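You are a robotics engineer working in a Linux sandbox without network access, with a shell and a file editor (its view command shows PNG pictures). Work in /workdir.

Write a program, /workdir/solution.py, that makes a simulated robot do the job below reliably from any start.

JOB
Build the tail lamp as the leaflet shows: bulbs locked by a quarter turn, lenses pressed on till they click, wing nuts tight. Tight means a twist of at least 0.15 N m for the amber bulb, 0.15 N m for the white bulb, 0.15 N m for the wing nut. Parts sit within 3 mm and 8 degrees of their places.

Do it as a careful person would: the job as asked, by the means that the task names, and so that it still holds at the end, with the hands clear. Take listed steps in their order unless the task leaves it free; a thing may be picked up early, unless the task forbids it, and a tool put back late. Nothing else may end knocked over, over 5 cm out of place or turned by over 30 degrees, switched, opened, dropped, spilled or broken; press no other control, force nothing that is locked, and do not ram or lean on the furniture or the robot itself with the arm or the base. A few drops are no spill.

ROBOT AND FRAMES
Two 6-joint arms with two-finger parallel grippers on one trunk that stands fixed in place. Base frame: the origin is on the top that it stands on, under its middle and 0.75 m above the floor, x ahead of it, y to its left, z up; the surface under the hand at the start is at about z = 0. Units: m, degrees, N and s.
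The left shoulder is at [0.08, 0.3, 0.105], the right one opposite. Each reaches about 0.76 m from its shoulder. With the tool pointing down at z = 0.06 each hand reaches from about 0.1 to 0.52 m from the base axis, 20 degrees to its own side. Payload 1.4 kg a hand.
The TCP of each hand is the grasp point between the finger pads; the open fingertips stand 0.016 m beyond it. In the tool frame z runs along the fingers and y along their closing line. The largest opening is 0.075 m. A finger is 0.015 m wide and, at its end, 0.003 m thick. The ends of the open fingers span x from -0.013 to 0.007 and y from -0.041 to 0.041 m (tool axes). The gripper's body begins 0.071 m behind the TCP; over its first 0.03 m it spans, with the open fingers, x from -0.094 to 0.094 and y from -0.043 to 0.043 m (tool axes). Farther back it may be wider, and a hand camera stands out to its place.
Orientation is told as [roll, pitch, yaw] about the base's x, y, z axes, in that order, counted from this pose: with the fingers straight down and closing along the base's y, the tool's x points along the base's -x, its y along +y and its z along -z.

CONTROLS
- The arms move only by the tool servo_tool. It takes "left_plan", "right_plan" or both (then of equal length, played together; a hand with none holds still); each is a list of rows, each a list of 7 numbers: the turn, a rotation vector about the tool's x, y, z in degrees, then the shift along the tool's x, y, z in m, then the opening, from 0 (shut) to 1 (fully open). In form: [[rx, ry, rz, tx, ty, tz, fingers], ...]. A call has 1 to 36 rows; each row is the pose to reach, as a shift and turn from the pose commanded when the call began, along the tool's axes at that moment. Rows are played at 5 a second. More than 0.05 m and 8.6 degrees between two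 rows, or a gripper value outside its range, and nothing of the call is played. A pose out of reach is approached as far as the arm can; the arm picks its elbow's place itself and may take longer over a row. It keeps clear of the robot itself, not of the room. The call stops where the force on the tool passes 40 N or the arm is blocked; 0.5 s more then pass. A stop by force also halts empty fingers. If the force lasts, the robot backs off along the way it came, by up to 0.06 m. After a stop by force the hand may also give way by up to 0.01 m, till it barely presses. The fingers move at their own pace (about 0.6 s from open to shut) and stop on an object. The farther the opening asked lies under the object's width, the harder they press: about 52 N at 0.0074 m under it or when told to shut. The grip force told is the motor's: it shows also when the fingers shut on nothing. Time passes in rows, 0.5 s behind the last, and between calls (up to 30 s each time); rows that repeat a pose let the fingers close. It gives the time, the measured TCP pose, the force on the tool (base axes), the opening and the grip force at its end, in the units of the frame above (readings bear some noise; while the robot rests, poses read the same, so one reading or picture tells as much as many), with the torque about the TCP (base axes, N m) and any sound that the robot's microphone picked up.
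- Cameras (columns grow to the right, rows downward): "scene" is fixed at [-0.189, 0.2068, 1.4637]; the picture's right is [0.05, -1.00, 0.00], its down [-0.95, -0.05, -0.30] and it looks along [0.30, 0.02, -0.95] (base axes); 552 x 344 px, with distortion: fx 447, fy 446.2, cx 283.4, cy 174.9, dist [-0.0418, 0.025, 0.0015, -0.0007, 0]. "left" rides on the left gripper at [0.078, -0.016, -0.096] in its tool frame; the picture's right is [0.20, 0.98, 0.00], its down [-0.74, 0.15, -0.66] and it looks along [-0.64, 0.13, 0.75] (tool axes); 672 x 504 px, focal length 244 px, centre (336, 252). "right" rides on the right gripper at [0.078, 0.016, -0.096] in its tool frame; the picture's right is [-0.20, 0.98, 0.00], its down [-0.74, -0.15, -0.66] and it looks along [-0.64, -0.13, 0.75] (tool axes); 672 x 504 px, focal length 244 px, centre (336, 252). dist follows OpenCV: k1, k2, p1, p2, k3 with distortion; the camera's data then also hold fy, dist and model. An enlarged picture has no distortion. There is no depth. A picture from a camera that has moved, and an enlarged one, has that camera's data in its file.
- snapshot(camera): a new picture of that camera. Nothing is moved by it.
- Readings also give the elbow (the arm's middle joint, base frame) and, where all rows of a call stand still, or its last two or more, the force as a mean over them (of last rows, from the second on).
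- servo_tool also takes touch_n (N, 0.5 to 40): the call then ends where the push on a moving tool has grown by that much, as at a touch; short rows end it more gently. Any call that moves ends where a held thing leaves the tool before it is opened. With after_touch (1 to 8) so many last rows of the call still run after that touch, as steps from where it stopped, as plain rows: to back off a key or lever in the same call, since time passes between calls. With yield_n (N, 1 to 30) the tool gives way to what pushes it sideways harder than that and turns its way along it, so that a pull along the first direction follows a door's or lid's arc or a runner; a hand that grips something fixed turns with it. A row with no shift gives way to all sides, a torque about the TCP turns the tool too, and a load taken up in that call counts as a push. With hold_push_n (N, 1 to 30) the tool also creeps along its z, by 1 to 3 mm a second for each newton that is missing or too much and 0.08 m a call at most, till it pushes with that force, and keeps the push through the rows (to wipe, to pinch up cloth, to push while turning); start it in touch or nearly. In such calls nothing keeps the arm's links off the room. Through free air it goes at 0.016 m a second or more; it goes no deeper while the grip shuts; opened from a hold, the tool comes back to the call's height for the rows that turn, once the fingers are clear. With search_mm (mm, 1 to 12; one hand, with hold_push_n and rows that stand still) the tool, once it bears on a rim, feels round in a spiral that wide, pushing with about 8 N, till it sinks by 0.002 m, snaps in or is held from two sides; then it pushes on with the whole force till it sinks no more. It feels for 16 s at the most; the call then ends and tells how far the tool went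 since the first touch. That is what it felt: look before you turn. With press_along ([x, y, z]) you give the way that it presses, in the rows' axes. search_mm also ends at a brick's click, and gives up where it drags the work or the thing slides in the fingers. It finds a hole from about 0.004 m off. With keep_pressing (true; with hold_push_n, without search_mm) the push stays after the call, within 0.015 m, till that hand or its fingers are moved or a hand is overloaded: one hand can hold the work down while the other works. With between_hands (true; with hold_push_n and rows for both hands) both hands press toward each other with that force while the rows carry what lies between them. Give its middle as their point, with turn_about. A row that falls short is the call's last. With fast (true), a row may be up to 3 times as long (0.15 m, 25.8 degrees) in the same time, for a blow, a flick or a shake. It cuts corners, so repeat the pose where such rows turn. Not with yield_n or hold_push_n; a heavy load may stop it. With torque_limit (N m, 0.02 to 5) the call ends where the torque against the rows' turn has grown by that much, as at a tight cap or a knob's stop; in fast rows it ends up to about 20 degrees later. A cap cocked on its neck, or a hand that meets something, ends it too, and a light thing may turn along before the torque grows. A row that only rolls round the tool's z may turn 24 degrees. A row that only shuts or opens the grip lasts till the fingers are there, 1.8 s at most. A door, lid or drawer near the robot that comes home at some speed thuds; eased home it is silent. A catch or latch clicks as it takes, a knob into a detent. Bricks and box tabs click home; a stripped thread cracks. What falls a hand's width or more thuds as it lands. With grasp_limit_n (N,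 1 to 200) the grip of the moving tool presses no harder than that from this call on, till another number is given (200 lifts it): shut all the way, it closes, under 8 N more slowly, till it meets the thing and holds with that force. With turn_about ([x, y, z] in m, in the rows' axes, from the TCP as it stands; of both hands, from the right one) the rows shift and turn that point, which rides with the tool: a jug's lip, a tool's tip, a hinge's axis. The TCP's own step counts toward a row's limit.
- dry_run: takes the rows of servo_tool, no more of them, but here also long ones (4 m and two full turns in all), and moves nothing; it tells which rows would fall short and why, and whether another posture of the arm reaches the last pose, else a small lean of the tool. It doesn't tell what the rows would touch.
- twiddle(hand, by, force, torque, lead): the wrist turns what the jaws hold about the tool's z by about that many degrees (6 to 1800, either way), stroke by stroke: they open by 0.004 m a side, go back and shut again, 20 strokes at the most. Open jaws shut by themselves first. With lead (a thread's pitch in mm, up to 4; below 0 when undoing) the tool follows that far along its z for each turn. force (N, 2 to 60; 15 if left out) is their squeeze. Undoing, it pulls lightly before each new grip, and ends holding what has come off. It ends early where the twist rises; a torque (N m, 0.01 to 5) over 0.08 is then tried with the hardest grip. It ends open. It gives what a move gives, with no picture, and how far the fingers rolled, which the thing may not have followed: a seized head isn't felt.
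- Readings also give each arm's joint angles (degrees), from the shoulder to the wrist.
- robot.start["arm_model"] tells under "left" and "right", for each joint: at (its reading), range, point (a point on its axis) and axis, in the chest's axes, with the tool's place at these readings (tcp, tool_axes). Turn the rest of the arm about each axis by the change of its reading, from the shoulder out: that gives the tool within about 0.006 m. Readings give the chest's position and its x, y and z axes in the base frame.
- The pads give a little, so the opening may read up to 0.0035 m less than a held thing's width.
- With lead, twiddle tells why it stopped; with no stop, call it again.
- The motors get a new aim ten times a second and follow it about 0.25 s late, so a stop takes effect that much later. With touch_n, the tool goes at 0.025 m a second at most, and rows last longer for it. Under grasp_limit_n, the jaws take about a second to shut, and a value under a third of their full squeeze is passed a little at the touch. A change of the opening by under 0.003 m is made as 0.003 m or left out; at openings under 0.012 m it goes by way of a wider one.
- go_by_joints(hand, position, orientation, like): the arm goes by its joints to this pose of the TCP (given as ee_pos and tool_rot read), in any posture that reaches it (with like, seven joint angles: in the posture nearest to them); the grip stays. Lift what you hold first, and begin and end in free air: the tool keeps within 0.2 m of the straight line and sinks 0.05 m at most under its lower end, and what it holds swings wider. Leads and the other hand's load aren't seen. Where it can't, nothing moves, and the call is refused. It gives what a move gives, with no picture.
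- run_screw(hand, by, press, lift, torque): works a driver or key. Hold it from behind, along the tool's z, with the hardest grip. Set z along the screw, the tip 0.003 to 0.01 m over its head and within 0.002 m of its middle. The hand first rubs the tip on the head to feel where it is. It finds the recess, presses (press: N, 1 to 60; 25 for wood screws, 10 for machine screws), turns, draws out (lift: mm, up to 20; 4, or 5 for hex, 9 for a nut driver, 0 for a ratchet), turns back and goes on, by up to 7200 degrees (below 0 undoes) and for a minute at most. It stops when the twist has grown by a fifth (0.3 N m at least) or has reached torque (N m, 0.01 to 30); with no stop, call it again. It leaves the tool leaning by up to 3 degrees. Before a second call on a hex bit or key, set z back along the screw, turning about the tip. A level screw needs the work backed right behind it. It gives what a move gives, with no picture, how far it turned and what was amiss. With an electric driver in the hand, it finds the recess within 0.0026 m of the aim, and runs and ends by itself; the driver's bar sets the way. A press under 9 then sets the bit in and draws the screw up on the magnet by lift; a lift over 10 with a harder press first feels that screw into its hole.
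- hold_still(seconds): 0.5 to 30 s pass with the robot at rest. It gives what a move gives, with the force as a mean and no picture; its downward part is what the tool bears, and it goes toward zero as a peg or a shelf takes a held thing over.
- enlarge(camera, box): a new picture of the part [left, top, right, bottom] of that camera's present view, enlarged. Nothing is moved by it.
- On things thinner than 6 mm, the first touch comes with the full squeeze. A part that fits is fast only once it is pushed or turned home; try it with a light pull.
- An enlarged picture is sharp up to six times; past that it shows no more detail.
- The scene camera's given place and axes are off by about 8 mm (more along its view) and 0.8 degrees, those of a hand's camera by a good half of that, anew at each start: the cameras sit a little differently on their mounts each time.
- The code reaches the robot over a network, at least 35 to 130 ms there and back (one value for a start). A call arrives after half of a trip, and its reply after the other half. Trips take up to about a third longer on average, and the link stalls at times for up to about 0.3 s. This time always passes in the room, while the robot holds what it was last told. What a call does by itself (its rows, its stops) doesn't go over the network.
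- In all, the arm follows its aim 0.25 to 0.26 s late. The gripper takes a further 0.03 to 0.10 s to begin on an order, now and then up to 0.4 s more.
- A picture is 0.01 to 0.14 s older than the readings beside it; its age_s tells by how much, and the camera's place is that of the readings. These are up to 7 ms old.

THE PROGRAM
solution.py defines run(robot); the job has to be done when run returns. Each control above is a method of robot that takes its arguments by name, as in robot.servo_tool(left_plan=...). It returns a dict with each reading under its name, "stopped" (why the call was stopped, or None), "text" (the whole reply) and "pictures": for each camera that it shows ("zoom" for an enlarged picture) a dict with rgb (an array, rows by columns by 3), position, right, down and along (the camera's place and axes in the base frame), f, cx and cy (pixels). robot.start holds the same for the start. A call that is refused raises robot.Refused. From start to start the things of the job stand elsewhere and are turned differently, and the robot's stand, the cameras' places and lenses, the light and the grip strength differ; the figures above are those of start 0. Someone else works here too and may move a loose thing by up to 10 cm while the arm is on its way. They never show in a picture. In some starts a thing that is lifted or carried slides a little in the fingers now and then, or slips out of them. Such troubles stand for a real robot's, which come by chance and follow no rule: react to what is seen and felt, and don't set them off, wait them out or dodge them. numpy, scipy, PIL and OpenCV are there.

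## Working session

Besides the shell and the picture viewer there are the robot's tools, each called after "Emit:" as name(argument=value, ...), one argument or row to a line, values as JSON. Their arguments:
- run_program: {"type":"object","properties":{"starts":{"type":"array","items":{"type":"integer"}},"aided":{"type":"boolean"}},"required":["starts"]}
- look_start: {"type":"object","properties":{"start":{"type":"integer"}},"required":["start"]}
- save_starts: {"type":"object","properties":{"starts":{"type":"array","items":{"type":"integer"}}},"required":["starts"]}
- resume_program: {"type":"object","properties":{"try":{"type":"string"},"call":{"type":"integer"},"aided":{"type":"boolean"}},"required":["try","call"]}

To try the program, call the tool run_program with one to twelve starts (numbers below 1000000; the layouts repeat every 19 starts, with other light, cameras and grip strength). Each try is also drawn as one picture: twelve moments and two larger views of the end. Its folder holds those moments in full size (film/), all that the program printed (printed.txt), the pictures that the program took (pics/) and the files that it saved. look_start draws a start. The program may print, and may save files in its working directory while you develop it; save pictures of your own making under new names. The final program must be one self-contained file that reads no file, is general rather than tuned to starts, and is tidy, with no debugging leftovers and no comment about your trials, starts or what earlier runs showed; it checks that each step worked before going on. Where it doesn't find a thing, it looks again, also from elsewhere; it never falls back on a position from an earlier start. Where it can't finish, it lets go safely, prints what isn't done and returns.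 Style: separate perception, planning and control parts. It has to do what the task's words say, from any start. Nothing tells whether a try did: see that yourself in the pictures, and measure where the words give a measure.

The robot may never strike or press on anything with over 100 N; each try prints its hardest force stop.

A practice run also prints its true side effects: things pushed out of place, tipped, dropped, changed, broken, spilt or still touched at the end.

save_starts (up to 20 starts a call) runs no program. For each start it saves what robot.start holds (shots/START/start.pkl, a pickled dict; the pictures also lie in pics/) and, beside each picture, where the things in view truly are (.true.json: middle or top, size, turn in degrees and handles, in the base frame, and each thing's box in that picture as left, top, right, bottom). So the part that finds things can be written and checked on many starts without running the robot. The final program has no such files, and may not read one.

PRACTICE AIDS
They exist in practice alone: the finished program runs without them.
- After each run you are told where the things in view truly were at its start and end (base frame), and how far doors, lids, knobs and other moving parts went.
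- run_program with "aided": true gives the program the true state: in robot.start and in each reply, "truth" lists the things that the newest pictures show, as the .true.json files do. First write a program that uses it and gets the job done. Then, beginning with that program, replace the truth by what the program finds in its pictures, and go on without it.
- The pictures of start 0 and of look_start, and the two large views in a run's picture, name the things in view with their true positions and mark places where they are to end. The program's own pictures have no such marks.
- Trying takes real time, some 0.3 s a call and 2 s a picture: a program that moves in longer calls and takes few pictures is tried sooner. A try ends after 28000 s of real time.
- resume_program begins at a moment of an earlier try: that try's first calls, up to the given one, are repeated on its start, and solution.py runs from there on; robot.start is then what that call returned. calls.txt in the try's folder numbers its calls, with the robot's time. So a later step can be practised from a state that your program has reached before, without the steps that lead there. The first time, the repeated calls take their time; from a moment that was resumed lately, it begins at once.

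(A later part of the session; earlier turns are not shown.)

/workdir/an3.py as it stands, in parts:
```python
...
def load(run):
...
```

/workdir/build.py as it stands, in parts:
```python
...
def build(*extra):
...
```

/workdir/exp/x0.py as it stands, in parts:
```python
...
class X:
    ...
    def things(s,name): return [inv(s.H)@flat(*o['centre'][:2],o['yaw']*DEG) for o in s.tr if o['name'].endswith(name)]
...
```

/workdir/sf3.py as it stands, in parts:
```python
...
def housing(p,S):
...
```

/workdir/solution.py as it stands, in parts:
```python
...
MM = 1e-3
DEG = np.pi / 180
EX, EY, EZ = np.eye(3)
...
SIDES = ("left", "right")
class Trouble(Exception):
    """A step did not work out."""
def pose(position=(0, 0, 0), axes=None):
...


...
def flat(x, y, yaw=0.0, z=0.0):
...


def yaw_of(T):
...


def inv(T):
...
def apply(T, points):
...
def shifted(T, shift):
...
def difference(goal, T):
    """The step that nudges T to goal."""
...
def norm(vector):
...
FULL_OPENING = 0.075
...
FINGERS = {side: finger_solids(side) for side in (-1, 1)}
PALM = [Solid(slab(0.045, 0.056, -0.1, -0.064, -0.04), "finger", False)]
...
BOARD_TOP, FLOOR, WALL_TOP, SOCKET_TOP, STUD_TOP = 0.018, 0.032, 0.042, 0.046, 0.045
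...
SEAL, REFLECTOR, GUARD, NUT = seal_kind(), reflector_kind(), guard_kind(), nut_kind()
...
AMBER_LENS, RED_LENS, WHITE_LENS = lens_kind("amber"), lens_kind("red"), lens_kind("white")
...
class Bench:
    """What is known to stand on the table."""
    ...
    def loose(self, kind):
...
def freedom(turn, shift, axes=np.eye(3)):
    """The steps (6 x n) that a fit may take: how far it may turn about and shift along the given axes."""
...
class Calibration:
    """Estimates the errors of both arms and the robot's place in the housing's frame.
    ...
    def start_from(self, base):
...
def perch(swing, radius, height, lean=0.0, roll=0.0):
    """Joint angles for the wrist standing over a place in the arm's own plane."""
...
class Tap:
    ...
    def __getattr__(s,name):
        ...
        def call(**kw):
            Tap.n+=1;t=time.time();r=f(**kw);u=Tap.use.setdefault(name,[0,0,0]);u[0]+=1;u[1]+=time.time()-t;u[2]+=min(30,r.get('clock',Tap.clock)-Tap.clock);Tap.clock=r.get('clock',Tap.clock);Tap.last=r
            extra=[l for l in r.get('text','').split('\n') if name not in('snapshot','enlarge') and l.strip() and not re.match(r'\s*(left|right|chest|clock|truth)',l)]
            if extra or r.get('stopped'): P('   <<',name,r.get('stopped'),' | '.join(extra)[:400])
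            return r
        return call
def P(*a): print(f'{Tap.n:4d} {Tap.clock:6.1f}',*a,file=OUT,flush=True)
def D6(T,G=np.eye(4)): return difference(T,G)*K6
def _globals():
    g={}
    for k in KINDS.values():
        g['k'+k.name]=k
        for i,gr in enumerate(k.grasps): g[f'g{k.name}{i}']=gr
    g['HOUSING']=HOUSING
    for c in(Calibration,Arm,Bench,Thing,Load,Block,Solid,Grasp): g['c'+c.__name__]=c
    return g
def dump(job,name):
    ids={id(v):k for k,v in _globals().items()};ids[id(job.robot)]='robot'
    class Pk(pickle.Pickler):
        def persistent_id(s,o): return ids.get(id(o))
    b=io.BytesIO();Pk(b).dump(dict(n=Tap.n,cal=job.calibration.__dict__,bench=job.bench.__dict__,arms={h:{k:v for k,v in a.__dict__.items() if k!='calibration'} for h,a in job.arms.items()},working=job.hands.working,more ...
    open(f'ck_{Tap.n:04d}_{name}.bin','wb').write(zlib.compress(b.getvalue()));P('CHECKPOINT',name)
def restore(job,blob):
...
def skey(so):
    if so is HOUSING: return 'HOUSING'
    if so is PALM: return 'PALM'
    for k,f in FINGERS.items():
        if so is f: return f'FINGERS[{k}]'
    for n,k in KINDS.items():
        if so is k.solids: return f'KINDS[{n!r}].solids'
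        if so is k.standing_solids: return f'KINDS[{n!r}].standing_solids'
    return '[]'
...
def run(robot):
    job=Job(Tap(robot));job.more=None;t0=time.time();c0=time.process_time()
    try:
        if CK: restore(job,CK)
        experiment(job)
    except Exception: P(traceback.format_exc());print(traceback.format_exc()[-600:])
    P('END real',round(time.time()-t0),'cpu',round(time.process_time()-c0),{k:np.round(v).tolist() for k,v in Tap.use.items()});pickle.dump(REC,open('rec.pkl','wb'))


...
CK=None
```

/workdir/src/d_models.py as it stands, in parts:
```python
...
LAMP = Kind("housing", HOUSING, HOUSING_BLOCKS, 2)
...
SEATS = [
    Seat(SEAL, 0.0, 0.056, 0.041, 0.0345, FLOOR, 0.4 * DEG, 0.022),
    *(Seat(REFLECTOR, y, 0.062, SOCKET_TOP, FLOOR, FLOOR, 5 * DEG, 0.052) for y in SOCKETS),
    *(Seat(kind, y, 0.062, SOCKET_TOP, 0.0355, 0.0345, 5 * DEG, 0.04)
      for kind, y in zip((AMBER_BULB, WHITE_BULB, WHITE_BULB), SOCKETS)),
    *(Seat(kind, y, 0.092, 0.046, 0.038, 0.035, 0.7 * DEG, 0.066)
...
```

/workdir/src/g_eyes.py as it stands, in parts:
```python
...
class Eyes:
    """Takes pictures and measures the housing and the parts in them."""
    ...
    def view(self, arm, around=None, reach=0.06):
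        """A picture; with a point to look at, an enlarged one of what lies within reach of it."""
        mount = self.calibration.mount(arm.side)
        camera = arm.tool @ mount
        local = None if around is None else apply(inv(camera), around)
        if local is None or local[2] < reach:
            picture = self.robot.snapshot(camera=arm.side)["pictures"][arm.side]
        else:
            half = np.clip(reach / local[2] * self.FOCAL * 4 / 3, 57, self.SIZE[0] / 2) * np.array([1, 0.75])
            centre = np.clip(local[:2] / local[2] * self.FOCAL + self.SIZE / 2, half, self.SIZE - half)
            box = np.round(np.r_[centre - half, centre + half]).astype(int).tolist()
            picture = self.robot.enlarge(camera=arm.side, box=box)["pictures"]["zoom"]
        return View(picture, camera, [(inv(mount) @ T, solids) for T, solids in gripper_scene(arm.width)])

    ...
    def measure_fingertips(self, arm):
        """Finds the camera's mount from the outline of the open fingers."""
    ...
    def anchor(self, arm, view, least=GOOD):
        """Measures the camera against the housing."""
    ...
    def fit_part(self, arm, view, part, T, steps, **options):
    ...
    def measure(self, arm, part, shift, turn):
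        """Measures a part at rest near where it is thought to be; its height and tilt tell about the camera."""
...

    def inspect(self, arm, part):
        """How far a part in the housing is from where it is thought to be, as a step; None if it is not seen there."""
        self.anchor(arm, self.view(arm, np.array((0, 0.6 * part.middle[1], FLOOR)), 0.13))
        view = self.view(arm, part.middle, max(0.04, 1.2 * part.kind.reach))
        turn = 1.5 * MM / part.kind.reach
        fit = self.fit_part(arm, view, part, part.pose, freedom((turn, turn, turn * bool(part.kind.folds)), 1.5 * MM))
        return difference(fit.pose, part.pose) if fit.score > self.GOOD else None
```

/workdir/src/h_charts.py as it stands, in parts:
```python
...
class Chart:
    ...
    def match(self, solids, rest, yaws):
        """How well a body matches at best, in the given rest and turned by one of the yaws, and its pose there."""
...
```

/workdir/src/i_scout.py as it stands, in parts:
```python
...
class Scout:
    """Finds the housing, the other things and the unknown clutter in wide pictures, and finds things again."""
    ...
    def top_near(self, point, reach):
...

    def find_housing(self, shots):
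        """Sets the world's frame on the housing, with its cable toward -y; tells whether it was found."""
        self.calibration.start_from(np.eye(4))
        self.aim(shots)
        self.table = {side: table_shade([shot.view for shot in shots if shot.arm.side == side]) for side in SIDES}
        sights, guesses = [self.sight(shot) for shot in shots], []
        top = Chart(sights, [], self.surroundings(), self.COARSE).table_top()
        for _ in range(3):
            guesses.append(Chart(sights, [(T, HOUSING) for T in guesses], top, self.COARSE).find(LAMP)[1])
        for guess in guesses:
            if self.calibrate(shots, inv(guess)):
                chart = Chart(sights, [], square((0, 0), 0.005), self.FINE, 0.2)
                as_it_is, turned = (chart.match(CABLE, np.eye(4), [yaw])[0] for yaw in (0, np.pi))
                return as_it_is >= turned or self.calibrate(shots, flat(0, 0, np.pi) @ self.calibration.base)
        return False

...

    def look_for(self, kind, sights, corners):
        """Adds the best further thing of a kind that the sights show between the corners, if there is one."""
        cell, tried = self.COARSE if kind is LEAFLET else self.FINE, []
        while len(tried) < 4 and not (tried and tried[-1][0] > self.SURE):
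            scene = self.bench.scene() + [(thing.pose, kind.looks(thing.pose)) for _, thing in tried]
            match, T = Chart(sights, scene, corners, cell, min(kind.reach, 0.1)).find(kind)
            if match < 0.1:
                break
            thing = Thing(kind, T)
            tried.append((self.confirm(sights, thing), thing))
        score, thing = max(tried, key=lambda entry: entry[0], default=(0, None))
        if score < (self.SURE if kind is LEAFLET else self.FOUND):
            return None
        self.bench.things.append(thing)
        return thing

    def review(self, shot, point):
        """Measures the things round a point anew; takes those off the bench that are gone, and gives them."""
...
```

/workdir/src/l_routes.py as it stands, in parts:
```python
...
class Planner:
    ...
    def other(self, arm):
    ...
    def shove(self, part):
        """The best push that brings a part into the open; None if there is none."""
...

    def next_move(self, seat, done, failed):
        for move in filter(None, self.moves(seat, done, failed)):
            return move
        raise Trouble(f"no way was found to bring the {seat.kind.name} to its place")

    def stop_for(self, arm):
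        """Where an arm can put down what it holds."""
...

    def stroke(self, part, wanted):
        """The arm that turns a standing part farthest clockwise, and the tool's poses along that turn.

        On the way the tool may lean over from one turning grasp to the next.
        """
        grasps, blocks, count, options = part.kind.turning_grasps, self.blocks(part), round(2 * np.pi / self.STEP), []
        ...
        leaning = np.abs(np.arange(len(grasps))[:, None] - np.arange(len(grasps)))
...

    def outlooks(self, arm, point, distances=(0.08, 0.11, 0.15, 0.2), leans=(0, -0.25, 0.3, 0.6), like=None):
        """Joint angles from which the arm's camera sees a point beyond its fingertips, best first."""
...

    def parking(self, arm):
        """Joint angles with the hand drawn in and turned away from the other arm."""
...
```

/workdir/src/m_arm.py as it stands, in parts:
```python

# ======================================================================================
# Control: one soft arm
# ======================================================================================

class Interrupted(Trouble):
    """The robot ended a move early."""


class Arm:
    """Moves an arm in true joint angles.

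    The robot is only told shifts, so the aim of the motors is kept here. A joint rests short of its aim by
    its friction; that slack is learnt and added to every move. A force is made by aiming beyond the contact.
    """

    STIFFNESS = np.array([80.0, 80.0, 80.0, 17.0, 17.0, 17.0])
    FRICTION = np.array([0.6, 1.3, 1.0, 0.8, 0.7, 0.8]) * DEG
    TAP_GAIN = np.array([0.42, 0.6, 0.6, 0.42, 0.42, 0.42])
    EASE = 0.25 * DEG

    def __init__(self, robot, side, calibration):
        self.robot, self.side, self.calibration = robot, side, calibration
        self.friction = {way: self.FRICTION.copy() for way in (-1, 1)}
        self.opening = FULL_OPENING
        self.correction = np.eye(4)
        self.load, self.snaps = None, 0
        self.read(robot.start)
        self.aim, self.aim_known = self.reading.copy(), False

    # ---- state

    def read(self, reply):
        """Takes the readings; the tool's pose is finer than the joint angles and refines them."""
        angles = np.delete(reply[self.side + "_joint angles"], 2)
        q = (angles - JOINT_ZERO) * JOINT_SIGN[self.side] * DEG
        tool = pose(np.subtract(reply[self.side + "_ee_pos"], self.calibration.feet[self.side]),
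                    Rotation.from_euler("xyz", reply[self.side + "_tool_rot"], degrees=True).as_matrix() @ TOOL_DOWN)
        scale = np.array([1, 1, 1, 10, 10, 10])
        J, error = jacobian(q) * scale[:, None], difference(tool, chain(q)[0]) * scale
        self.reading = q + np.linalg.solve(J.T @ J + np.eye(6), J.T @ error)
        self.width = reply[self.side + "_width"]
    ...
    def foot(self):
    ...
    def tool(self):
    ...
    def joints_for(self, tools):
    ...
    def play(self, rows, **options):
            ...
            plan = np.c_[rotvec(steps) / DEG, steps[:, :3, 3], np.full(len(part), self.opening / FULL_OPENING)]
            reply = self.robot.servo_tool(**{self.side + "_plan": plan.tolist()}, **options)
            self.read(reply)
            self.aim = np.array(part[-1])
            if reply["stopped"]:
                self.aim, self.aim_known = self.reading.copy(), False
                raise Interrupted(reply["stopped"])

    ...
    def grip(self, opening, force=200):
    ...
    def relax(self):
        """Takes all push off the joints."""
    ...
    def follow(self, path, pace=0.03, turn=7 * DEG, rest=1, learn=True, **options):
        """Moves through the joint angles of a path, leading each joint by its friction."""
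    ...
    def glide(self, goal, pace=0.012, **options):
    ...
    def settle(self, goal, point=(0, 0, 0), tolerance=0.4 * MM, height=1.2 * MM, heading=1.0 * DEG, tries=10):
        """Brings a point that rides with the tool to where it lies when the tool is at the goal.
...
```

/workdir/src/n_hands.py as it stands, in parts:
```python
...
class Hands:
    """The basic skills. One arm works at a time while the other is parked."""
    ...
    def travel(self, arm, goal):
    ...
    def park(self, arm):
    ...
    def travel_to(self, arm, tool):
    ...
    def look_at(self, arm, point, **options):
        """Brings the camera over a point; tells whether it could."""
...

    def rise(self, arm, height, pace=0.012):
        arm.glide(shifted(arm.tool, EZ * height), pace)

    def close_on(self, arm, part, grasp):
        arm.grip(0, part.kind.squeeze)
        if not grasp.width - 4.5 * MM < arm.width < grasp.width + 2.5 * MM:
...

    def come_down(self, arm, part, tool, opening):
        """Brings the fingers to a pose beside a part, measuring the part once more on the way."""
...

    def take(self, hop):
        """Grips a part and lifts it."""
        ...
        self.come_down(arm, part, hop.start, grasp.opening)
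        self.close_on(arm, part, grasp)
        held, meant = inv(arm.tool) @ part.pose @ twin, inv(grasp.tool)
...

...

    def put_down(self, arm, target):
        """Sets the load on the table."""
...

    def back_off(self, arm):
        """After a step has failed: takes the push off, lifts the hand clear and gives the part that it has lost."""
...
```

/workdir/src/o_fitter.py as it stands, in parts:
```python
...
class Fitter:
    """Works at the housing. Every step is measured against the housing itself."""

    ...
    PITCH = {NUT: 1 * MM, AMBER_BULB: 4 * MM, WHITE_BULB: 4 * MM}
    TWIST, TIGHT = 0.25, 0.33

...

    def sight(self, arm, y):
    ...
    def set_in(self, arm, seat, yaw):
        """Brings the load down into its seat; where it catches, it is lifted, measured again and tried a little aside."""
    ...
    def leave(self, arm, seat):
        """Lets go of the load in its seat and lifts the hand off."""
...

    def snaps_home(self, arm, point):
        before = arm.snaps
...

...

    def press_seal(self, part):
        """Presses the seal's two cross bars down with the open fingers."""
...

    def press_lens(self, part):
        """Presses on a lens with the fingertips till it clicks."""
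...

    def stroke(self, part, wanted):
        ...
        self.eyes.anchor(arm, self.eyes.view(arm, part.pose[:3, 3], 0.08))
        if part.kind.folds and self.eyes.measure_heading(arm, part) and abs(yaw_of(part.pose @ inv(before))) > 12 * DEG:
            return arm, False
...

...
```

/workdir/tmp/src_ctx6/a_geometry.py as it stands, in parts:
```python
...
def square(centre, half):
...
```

```bash
cd /workdir && python3 - <<'E'
p='src/o_fitter.py';s=open(p).read()
s=s[:s.index('    def stroke(self')]+'''    def stroke(self, part, seat, wanted):
        """Turns a part clockwise in one grip; gives the arm, and whether the part has become tight."""
        arm, tools = self.planner.stroke(part, wanted)
        grasp, planned = part.kind.turning_grasps[0], part.pose
        arm.opening = grasp.opening
        self.hands.travel_to(arm, shifted(tools[0], EZ * Planner.LIFT))
        self.eyes.anchor(arm, self.eyes.view(arm, part.pose[:3, 3], 0.08))
        if part.kind.folds and abs(self.eyes.measure_heading(arm, part)) > 14 * DEG:
            return arm, False
        arm.glide(tools[0], 0.008)
        arm.settle(tools[0], tolerance=1.5 * MM, heading=3 * DEG, tries=2)
        self.hands.close_on(arm, part, grasp, 30)
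        start, lead = arm.tool, self.PITCH[part.kind] / (2 * np.pi)
        path = [shifted(tool, (start - tools[0])[:3, 3] - EZ * (MM + lead * Planner.STEP * k)) for k, tool in enumerate(tools)]
        try:
            arm.follow(arm.joints_for(np.array(path[1:])), learn=False, torque_limit=self.STIFF)
            stiff = arm.torque[2] > self.STIFF
        except Interrupted:
            stiff = True
        tight = stiff and self.resists(arm, part)
        turned = (yaw_of(start) - yaw_of(arm.tool) + 0.5) % (2 * np.pi) - 0.5 - (25 if stiff else 8) * DEG
        part.pose = flat(0, seat.y, yaw_of(planned) - turned, max(seat.home, planned[2, 3] - lead * turned))
        arm.relax()
        arm.grip(grasp.opening)
        self.hands.rise(arm, Planner.LIFT)
        return arm, tight

    def resists(self, arm, part):
        """Whether a gripped part stands against some degrees more with the twist of a tight one."""
        axis, start = pose(part.pose[:3, 3]), arm.tool
        for degrees in (3, 6, 10, 14):
            arm.glide(axis @ flat(0, 0, -degrees * DEG) @ inv(axis) @ start, learn=False, rest=2)
            if arm.torque[2] > self.TIGHT:
                return True
        return False

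    def tighten(self, part, seat):
        """Turns a bulb or a nut, stroke by stroke, till it is tight; gives the arm that did it."""
        wanted, strokes = (180 * DEG, 50) if part.kind is NUT else (135 * DEG, 5)
        for _ in range(strokes):
            arm, tight = self.stroke(part, seat, wanted)
            if tight:
                return arm
        raise Trouble(f"the {part.kind.name} does not get tight")
'''
s=s.replace("TWIST, TIGHT = 0.25, 0.33","STIFF, TIGHT = 0.25, 0.42")
open(p,'w').write(s)

p='src/g_eyes.py';s=open(p).read()
s=s.replace('''    def inspect(self''','''    def measure_heading(self, arm, part):
        """Measures how a part on its stud is turned; gives by how much that differs from what was thought."""
        view = self.view(arm, part.middle, 0.04)
        fit = self.fit_part(arm, view, part, part.pose, freedom((0, 0, 9 * DEG), (0.7 * MM, 0.7 * MM, MM)))
        turn = fit.step[2] * (fit.score > self.GOOD)
        part.pose = part.pose @ flat(0, 0, turn)
        return turn

    def inspect(self''')
open(p,'w').write(s)

p='src/m_arm.py';s=open(p).read()
s=s.replace('''            reply = self.robot.servo_tool(**{self.side + "_plan": plan.tolist()}, **options)
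''','''            try:
                reply = self.robot.servo_tool(**{self.side + "_plan": plan.tolist()}, **options)
            except self.robot.Refused as refusal:
                raise Trouble(str(refusal)) from refusal
''')
open(p,'w').write(s)

p='src/n_hands.py';s=open(p).read()
s=s.replace('''    def close_on(self, arm, part, grasp):
        arm.grip(0, part.kind.squeeze)''','''    def close_on(self, arm, part, grasp, squeeze):
        arm.grip(0, squeeze)''').replace("self.close_on(arm, part, grasp)","self.close_on(arm, part, grasp, part.kind.squeeze)")
s=s.replace('''    def rise(self''','''    def sweep(self, arm, lean):
        """Swings the drawn-in hand round high over the table, looking to either side; yields at each halt."""
        outward = 1 if arm.side == "left" else -1
        for roll, swings in ((90, (-55, -25, 5, 35, 65, 95)), (-90, (70, 40, 10, -20, -50)), (0, (50,))):
            for swing in swings:
                arm.follow([perch(outward * swing * DEG, 0.17, 0.195, lean, outward * roll * DEG)], 0.045, 8 * DEG)
                yield
        self.working.add(arm.side)

    def rise(self''')
open(p,'w').write(s)

open('src/z_job.py','w').write('''

# ======================================================================================
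# The job
# ======================================================================================

class Job:
    PATIENCE = 7

    def __init__(self, robot):
        model, chest = robot.start["arm_model"], np.array(robot.start["chest position"])
        self.calibration = Calibration({side: (chest + model[side]["point"][0]) * (1, 1, 0) for side in SIDES})
        self.bench = Bench()
        self.arms = {side: Arm(robot, side, self.calibration) for side in SIDES}
        self.eyes = Eyes(robot, self.bench, self.calibration)
        self.scout = Scout(self.bench, self.calibration, self.eyes)
        self.planner = Planner(self.bench, self.calibration, self.arms)
        self.hands = Hands(self.arms, self.planner, self.eyes)
        self.fitter = Fitter(self.planner, self.eyes, self.hands)
        self.to_do = list(SEATS)

    # ---- looking

    def shoot(self, arm):
        return self.scout.shoot(arm, self.planner.other(arm))

    def sweep(self, lean=15 * DEG):
        """Wide pictures of the whole table from both hands."""
        for arm in self.arms.values():
            arm.opening = FULL_OPENING
            self.hands.move(arm, perch(0, 0.17, 0.195, lean))
        return [self.shoot(arm) for arm in self.arms.values() for _ in self.hands.sweep(arm, lean)]

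    def glance(self, point):
        """A wide picture from high over a point, if a hand can get there."""
        for arm in sorted(self.arms.values(), key=lambda arm: norm(arm.foot[:3, 3] - point)
                          - 0.2 * (arm.side in self.hands.working)):
            if self.hands.look_at(arm, point, distances=(0.13, 0.16, 0.2)):
                return [self.shoot(arm)]
        return []

    def survey(self):
        """Finds the housing and all that stands round it, and measures the arms against the housing."""
        shots = [self.shoot(arm) for arm in self.arms.values()] + self.sweep()
        for arm in self.arms.values():
            self.eyes.measure_fingertips(arm)
        if not self.scout.find_housing(shots):
            self.calibration.start_from(np.eye(4))
            shots += self.sweep(30 * DEG)
            if not self.scout.find_housing(shots):
                raise Trouble("the housing was not found")
        self.scout.take_stock(shots)
        for arm in self.arms.values():
            for joints in self.planner.varied_outlooks(arm, EZ * FLOOR, 4):
                self.hands.travel(arm, joints)
                self.eyes.anchor(arm, self.eyes.view(arm))

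    def search(self, kind, near):
        """Looks for a part round where it last was; tells whether it was found."""
        shots = []
        for corner in square(near, 0.05)[[0, 2, 1, 3]]:
            shots += self.glance(np.r_[corner, 0.02])
            if len(shots) > 1 and self.scout.look_for(kind, [self.scout.sight(shot) for shot in shots],
                                                      self.scout.top_near(near, 0.22)):
                return True
        return False

    def search_everywhere(self, kind):
        """Looks over the whole table again, and then from over each part of it."""
        shots = self.sweep()
        self.scout.take_stock(shots)
        for x, y in itertools.product((0.25, 0.45), (-0.5, -0.25, 0, 0.25, 0.5)):
            if not self.bench.loose(kind):
                shots += self.glance(apply(self.calibration.base, (x, y, 0.02)))
        if not self.bench.loose(kind):
            self.scout.take_stock(shots)
        if not self.bench.loose(kind):
            raise Trouble(f"no {kind.name} was found")

    def examine(self, move):
        """Looks closely at a part and its neighbours with the hand that is to move it."""
        arm, part = move.arm, move.part
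        if not self.hands.look_at(arm, part.middle, like=arm.joints_for(move.start)):
            return
        gone = self.scout.review(self.shoot(arm), part.middle)
        if part not in gone and self.eyes.measure(arm, part, 3 * MM, 0.003 / part.kind.reach).score < Eyes.GOOD:
            self.bench.things.remove(part)
            gone.append(part)
        for thing in gone:
            self.search(thing.kind, thing.middle)

    # ---- building

    def install(self, arm, seat, yaw):
        """Sets the load into its seat, makes it fast as its kind needs, and checks it."""
        part = arm.load.part
        self.fitter.set_in(arm, seat, yaw)
        clicks = seat.kind in (AMBER_LENS, RED_LENS, WHITE_LENS)
        clicked = clicks and self.fitter.snaps_home(arm, arm.load.pose[:3, 3])
        self.fitter.leave(arm, seat)
        if seat.kind is SEAL:
            arm = self.fitter.press_seal(part)
        elif seat.kind.turning_grasps:
            arm = self.fitter.tighten(part, seat)
        elif clicks and not clicked:
            arm = self.fitter.press_lens(part)
        part.pose[2, 3] = seat.home
        error = self.eyes.inspect(arm, part)
        if error is None and not (clicks or seat.kind.turning_grasps):
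            self.hands.look_at(arm, part.middle)
            error = self.eyes.inspect(arm, part)
            if error is None:
                raise Trouble(f"the {seat.kind.name} is not seen in its place")
        if error is not None and (norm(error[3:]) > 3 * MM or norm(error[:2]) > 8 * DEG):
            raise Trouble(f"the {seat.kind.name} does not sit in its place")
        part.fitted = True

    def perform(self, move, seat):
        """Makes a move; tells whether that has filled the seat."""
        if isinstance(move, Shove):
            self.hands.shove(move)
            return False
        self.hands.take(move)
        if move.final:
            self.install(move.arm, seat, yaw_of(move.target))
        else:
            self.hands.put_down(move.arm, move.target)
        return move.final

    def recover(self):
        """Gets the hands clear and empty after a failed move, and finds what has fallen from them."""
        for arm in self.arms.values():
            lost = self.hands.back_off(arm) if arm.side in self.hands.working else None
            if lost:
                self.bench.things.remove(lost)
                self.search(lost.kind, lost.middle)
            elif arm.load:
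                self.hands.put_down(arm, self.planner.stop_for(arm))

    def fill(self, seat):
        """Works at a seat, planning anew after every look and move, till a part sits in it."""
        done, failed, examined, shaken = [], [], [], False
        for _ in range(40):
            move = None
            try:
                if shaken:
                    self.recover()
                    examined, shaken = [], False
                if not self.bench.loose(seat.kind):
                    self.search_everywhere(seat.kind)
                move = self.planner.next_move(seat, done, failed)
                if (move.part, move.arm) not in examined:
                    examined.append((move.part, move.arm))
                    self.examine(move)
                elif self.perform(move, seat):
                    return
                else:
                    done, examined = done + [move], []
            except Trouble:
                failed, shaken = failed + [move], True
                if len(failed) >= self.PATIENCE:
                    raise
        raise Trouble(f"the {seat.kind.name} was moved about to no avail")

    def assemble(self):
        while self.to_do:
            self.fill(self.to_do[0])
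            self.to_do.pop(0)

    def withdraw(self):
        """Puts down what a hand still holds and parks both arms."""
        for arm in sorted(self.arms.values(), key=lambda arm: arm.side not in self.hands.working):
            for _ in range(3):
                try:
                    self.hands.back_off(arm)
                    if arm.load:
                        self.hands.put_down(arm, self.planner.stop_for(arm))
                    self.hands.park(arm)
                    break
                except Trouble as trouble:
                    print(f"The {arm.side} arm is not clear yet: {trouble}.")


def run(robot):
    job = Job(robot)
    try:
        job.survey()
        job.assemble()
        print("The tail lamp is built.")
    except Trouble as trouble:
        print(f"Stopped: {trouble}. Not fitted: {', '.join(seat.kind.name for seat in job.to_do)}.")
    finally:
        job.withdraw()
''')
p='src/l_routes.py';s=open(p).read()
s=s.replace('''    def parking(self''','''    def varied_outlooks(self, arm, point, count):
        """A few outlooks on a point that differ as much as can be."""
        q, chosen = self.outlooks(arm, point, (0.11, 0.14, 0.2), (0, 0.35, 0.7)), [0]
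        while len(chosen) < min(count, len(q)):
            chosen.append(norm((q[:, None] - q[chosen]) * (1, 1, 1, 1, 1, 0.5)).min(1).argmax())
        return sorted(q[chosen], key=lambda joints: joints[5]) if len(q) else []

    def parking(self''')
open(p,'w').write(s)
E
cat > exp/h.py <<'E'
import pickle,time,io,base64,zlib,traceback,re
np.set_printoptions(precision=2,suppress=True,linewidth=200)
K6=np.array([57.3]*3+[1e3]*3)
OUT=open('out.txt','w')
ALLK={k.name:k for k in STOCK+[LAMP]}
class Tap:
    n=0;clock=0;last=None;use={};truth=[]
    def __init__(s,robot): s.r=robot;s.start=robot.start;s.Refused=robot.Refused
    def __getattr__(s,name):
        f=getattr(s.r,name)
        def call(**kw):
            Tap.n+=1;t=time.time()
            try: r=f(**kw)
            except s.Refused as e: P('   << REFUSED',name,str(e)[:300]);raise
            u=Tap.use.setdefault(name,[0,0,0]);u[0]+=1;u[1]+=time.time()-t;u[2]+=min(30,r.get('clock',Tap.clock)-Tap.clock);Tap.clock=r.get('clock',Tap.clock);Tap.last=r
            if 'truth' in r and name in('snapshot','enlarge'): Tap.truth=r['truth']
            extra=[l for l in r.get('text','').split('\n') if name not in('snapshot','enlarge') and l.strip() and not re.match(r'\s*(left|right|chest|clock|truth)',l)]
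            if extra or r.get('stopped'): P('   <<',name,' | '.join(extra)[:300])
            return r
        return call
def P(*a): print(f'{Tap.n:4d} {Tap.clock:6.1f}',*a,file=OUT,flush=True)
def D6(T,G=np.eye(4)): return difference(T,G)*K6
def _globals():
    g={}
    for k in ALLK.values():
        g['k'+k.name]=k
        for i,gr in enumerate(k.grasps): g[f'g{k.name}{i}']=gr
    for c in(Calibration,Arm,Bench,Thing,Load,Block,Solid,Grasp,Patch): g['c'+c.__name__]=c
    return g
def dump(job,name):
    ids={id(v):k for k,v in _globals().items()};ids[id(job.eyes.robot)]='robot'
    class Pk(pickle.Pickler):
        def persistent_id(s,o): return ids.get(id(o))
    b=io.BytesIO();Pk(b).dump(dict(n=Tap.n,cal=job.calibration.__dict__,bench={k:([(type(c).__name__,{a:(np.float16(x) if a=='aside' else x) for a,x in c.__dict__.items()}) for c in v] if k=='clutter' else v) for k,v in job.bench.__dict__.items()},arms={h:{k:v for k,v in a.__dict__.items() if k!='calibration'} for h,a in job.arms.items()},working=job.hands.working,todo=len(job.to_do),table=job.scout.table))
    open(f'ck_{Tap.n:04d}_{name}.bin','wb').write(zlib.compress(b.getvalue()));P('CHECKPOINT',name)
def restore(job,blob):
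    g=_globals();g['robot']=job.eyes.robot
    class Up(pickle.Unpickler):
        def persistent_load(s,k): return g[k]
    d=Up(io.BytesIO(zlib.decompress(base64.b64decode(blob)))).load();cl=[]
    for n,v in d['bench']['clutter']:
        c=g['c'+n].__new__(g['c'+n]);c.__dict__.update({a:(np.float64(x) if a=='aside' else x) for a,x in v.items()});cl.append(c)
    d['bench']['clutter']=cl
    Tap.n=d['n'];job.calibration.__dict__.update(d['cal']);job.bench.__dict__.update(d['bench']);job.hands.working=d['working'];job.to_do=SEATS[len(SEATS)-d['todo']:];job.scout.table=d['table']
    for h,a in job.arms.items(): a.__dict__.update(d['arms'][h])
REC=[]
def skey(so):
    if so is PALM: return 'PALM'
    for k,f in FINGERS.items():
        if so is f: return f'FINGERS[{k}]'
    for n,k in ALLK.items():
        if so is k.solids: return f'ALLK[{n!r}].solids'
        if so is k.standing_solids: return f'ALLK[{n!r}].standing_solids'
    return '[]'
_fit=fit_outline;DRAW=[False]
def fit_outline(views,T,solids,scene,steps,pivot=None,reaches=None,**kw):
    f=_fit(views,T,solids,scene,steps,pivot,reaches,**kw)
    if DRAW[0]:
        name=next((k.name.replace(' ','_') for k in ALLK.values() if solids is k.solids or solids is k.standing_solids),'other')
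        v=views[0];P('     fit',name,f.count,round(f.score,2),f.step*K6)
        REC.append(dict(n=Tap.n,name=name,cam=v.pose.copy(),f=v.focal,c=v.centre,grip=[(a,skey(b)) for a,b in v.gripper],T=T,solids=skey(solids),scene=[(a,skey(b)) for a,b in scene],steps=steps,pivot=pivot,out=f.pose,score=f.score))
        cv2.imwrite(f'r{Tap.n:04d}.jpg',v.rgb.astype(np.uint8)[...,::-1],[1,94])
    return f
def state(arm,tag=''):
    P('  ST',tag,arm.side[0],'tcp',np.round(arm.tool[:3,3]*1e3,1),'w',round(arm.width*1e3,1),'slack',np.round(arm.slack/DEG,1),'F',arm.force,'T',arm.torque,*(['load',np.round(D6(arm.tool@arm.load.pose),1)] if arm.load else []))
def brief(x):
    if isinstance(x,Arm): return x.side
    if isinstance(x,(Thing,Seat)): return x.kind.name+(str(np.round(x.middle*1e3).astype(int)) if isinstance(x,Thing) else f' y{x.y}')
    if isinstance(x,Kind): return x.name
    if isinstance(x,Hop): return f'HOP {brief(x.part)} {x.arm.side} g{[g is x.grasp for g in x.part.kind.grasps].index(True)} final={x.final} cost {x.cost:.1f} to {np.round(D6(x.target))} q {np.round(x.arm.joints_for(x.start)/DEG)}'
    if isinstance(x,Shove): return f'SHOVE {brief(x.part)} {x.arm.side} {np.round(x.way*1e3)} q {np.round(x.arm.joints_for(x.start)/DEG)}'
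    if isinstance(x,(bool,np.bool_,str,int)) or x is None: return str(x)
    if isinstance(x,(float,np.floating)): return f'{x:.4g}'
    if isinstance(x,np.ndarray) and x.shape==(6,): return str(x*K6)
    if isinstance(x,(tuple,list)) and len(x)<5: return '('+' '.join(map(brief,x))+')'
    return '.'
def trace(cls,*names,st=False,pre=False):
    for name in names:
        def wrap_(f,name=name):
            def g(*a,**k):
                if pre: P('>>',name,*map(brief,a[1:]))
                try: r=f(*a,**k)
                except Trouble as e: P('  !!',name,e);raise
                if not pre or r is not None: P('  ',name,*(map(brief,a[1:]) if not pre and name!='next_move' else ()),'->',brief(r))
                if st: state(a[0] if isinstance(a[0],Arm) else a[1] if isinstance(a[1],Arm) else a[1].arm,name)
                return r
            return g
        setattr(cls,name,wrap_(getattr(cls,name)))
trace(Job,'fill','examine','search','search_everywhere','perform','install','recover',pre=True);trace(Planner,'next_move');trace(Scout,'review','look_for','find_housing');trace(Eyes,'inspect','measure_heading')
trace(Hands,'close_on','come_down','put_down','sink','push','back_off','shove',st=True);trace(Arm,'settle');trace(Fitter,'line_up','goes_in','resists',st=True);trace(Fitter,'stroke','snaps_home','press_seal','press_lens')
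_fill=Job.fill
def fill(job,seat):
    DRAW[0]=True;dump(job,f'seat{len(SEATS)-len(job.to_do)}');_fill(job,seat)
Job.fill=fill
_ts=Scout.take_stock
def take_stock(s,shots):
    d=DRAW[0];DRAW[0]=False;_ts(s,shots);DRAW[0]=d
Scout.take_stock=take_stock
_Job=Job;_run=run
def experiment(job):
    if not CK: job.survey()
    job.assemble();print('BUILT')
def run(robot):
    job=Job(Tap(robot));t0=time.time();c0=time.process_time()
    try:
        if CK: restore(job,CK)
        experiment(job)
    except Trouble as e: P('STOPPED',e);print('STOPPED',e,len(job.to_do))
    except Exception: P(traceback.format_exc());print(traceback.format_exc()[-500:])
    try: job.withdraw()
    except Exception: P(traceback.format_exc())
    P('END real',round(time.time()-t0),'cpu',round(time.process_time()-c0),{k:np.round(v).tolist() for k,v in Tap.use.items()});pickle.dump(REC,open('rec.pkl','wb'))
E
cat > mk.py <<'E'
"""python3 mk.py [exp/x.py] [RUN_startS ckname]: builds the logged program, optionally with a checkpoint."""
import sys,glob,base64,build
ck=None;a=sys.argv[1:];ex=[x for x in a if x.endswith('.py')];a=[x for x in a if x not in ex]
if a:
    f=sorted(glob.glob(glob.glob(f'runs/{a[0]}*')[0]+f'/ck_*{a[1]}.bin'))[-1];print(f);ck=base64.b64encode(open(f,'rb').read()).decode()
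s=build.build('exp/h.py',*ex)+f'\nCK={ck!r}\n'
compile(s,'solution.py','exec');open('solution.py','w').write(s)
E
python3 mk.py && python3 -m pyflakes solution.py 2>/dev/null | head; python3 t35.py 34 20; df -h /workdir | tail -1; du -sh runs
```

```text
/dev/vda        252G  3.2G   78G   4% /
1.5G	runsTraceback (most recent call last):
  File "/workdir/t35.py", line 24, in <module>
    t=time.time();out,bad=simulate(*load_layout(s))
                          ~~~~~~~~^^^^^^^^^^^^^^^^^
  File "/workdir/t35.py", line 7, in simulate
    try: m=pl.next_move(seat,[])
           ~~~~~~~~~~~~^^^^^^^^^
TypeError: Planner.next_move() missing 1 required positional argument: 'failed'
```

```bash
cd /workdir; ls; wc -l src/*.py
```

```text
an1.py
an2.py
an3.py
an4.py
an5.py
an6.py
build.py
ckl.py
dev.py
eng.py
exp
lib.py
mk.py
mont.py
of.py
pics
rec.py
runs
sf.py
sf2.py
sf3.py
shots
show.py
solution.py
src
start0
sv.py
t1.py
t10.py
t11.py
t12.py
t13.py
t14.py
t15.py
t16.py
t17.py
t18.py
t19.py
t2.py
t20.py
t21.py
t22.py
t23.py
t24.py
t25.py
t26.py
t27.py
t28.py
t29.py
t3.py
t30.py
t31.py
t32.py
t33.py
t34.py
t35.py
t36.py
t37.py
t4.py
t5.py
t6.py
t7.py
t8.py
t9.py
tmp
   113 src/a_geometry.py
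    69 src/b_kinematics.py
   134 src/c_solids.py
   339 src/d_models.py
   262 src/e_outline.py
   120 src/f_calibration.py
   110 src/g_eyes.py
   159 src/h_charts.py
   157 src/i_scout.py
    93 src/k_paths.py
   262 src/l_routes.py
   206 src/m_arm.py
   142 src/n_hands.py
   155 src/o_fitter.py
   193 src/z_job.py
  2514 total
```

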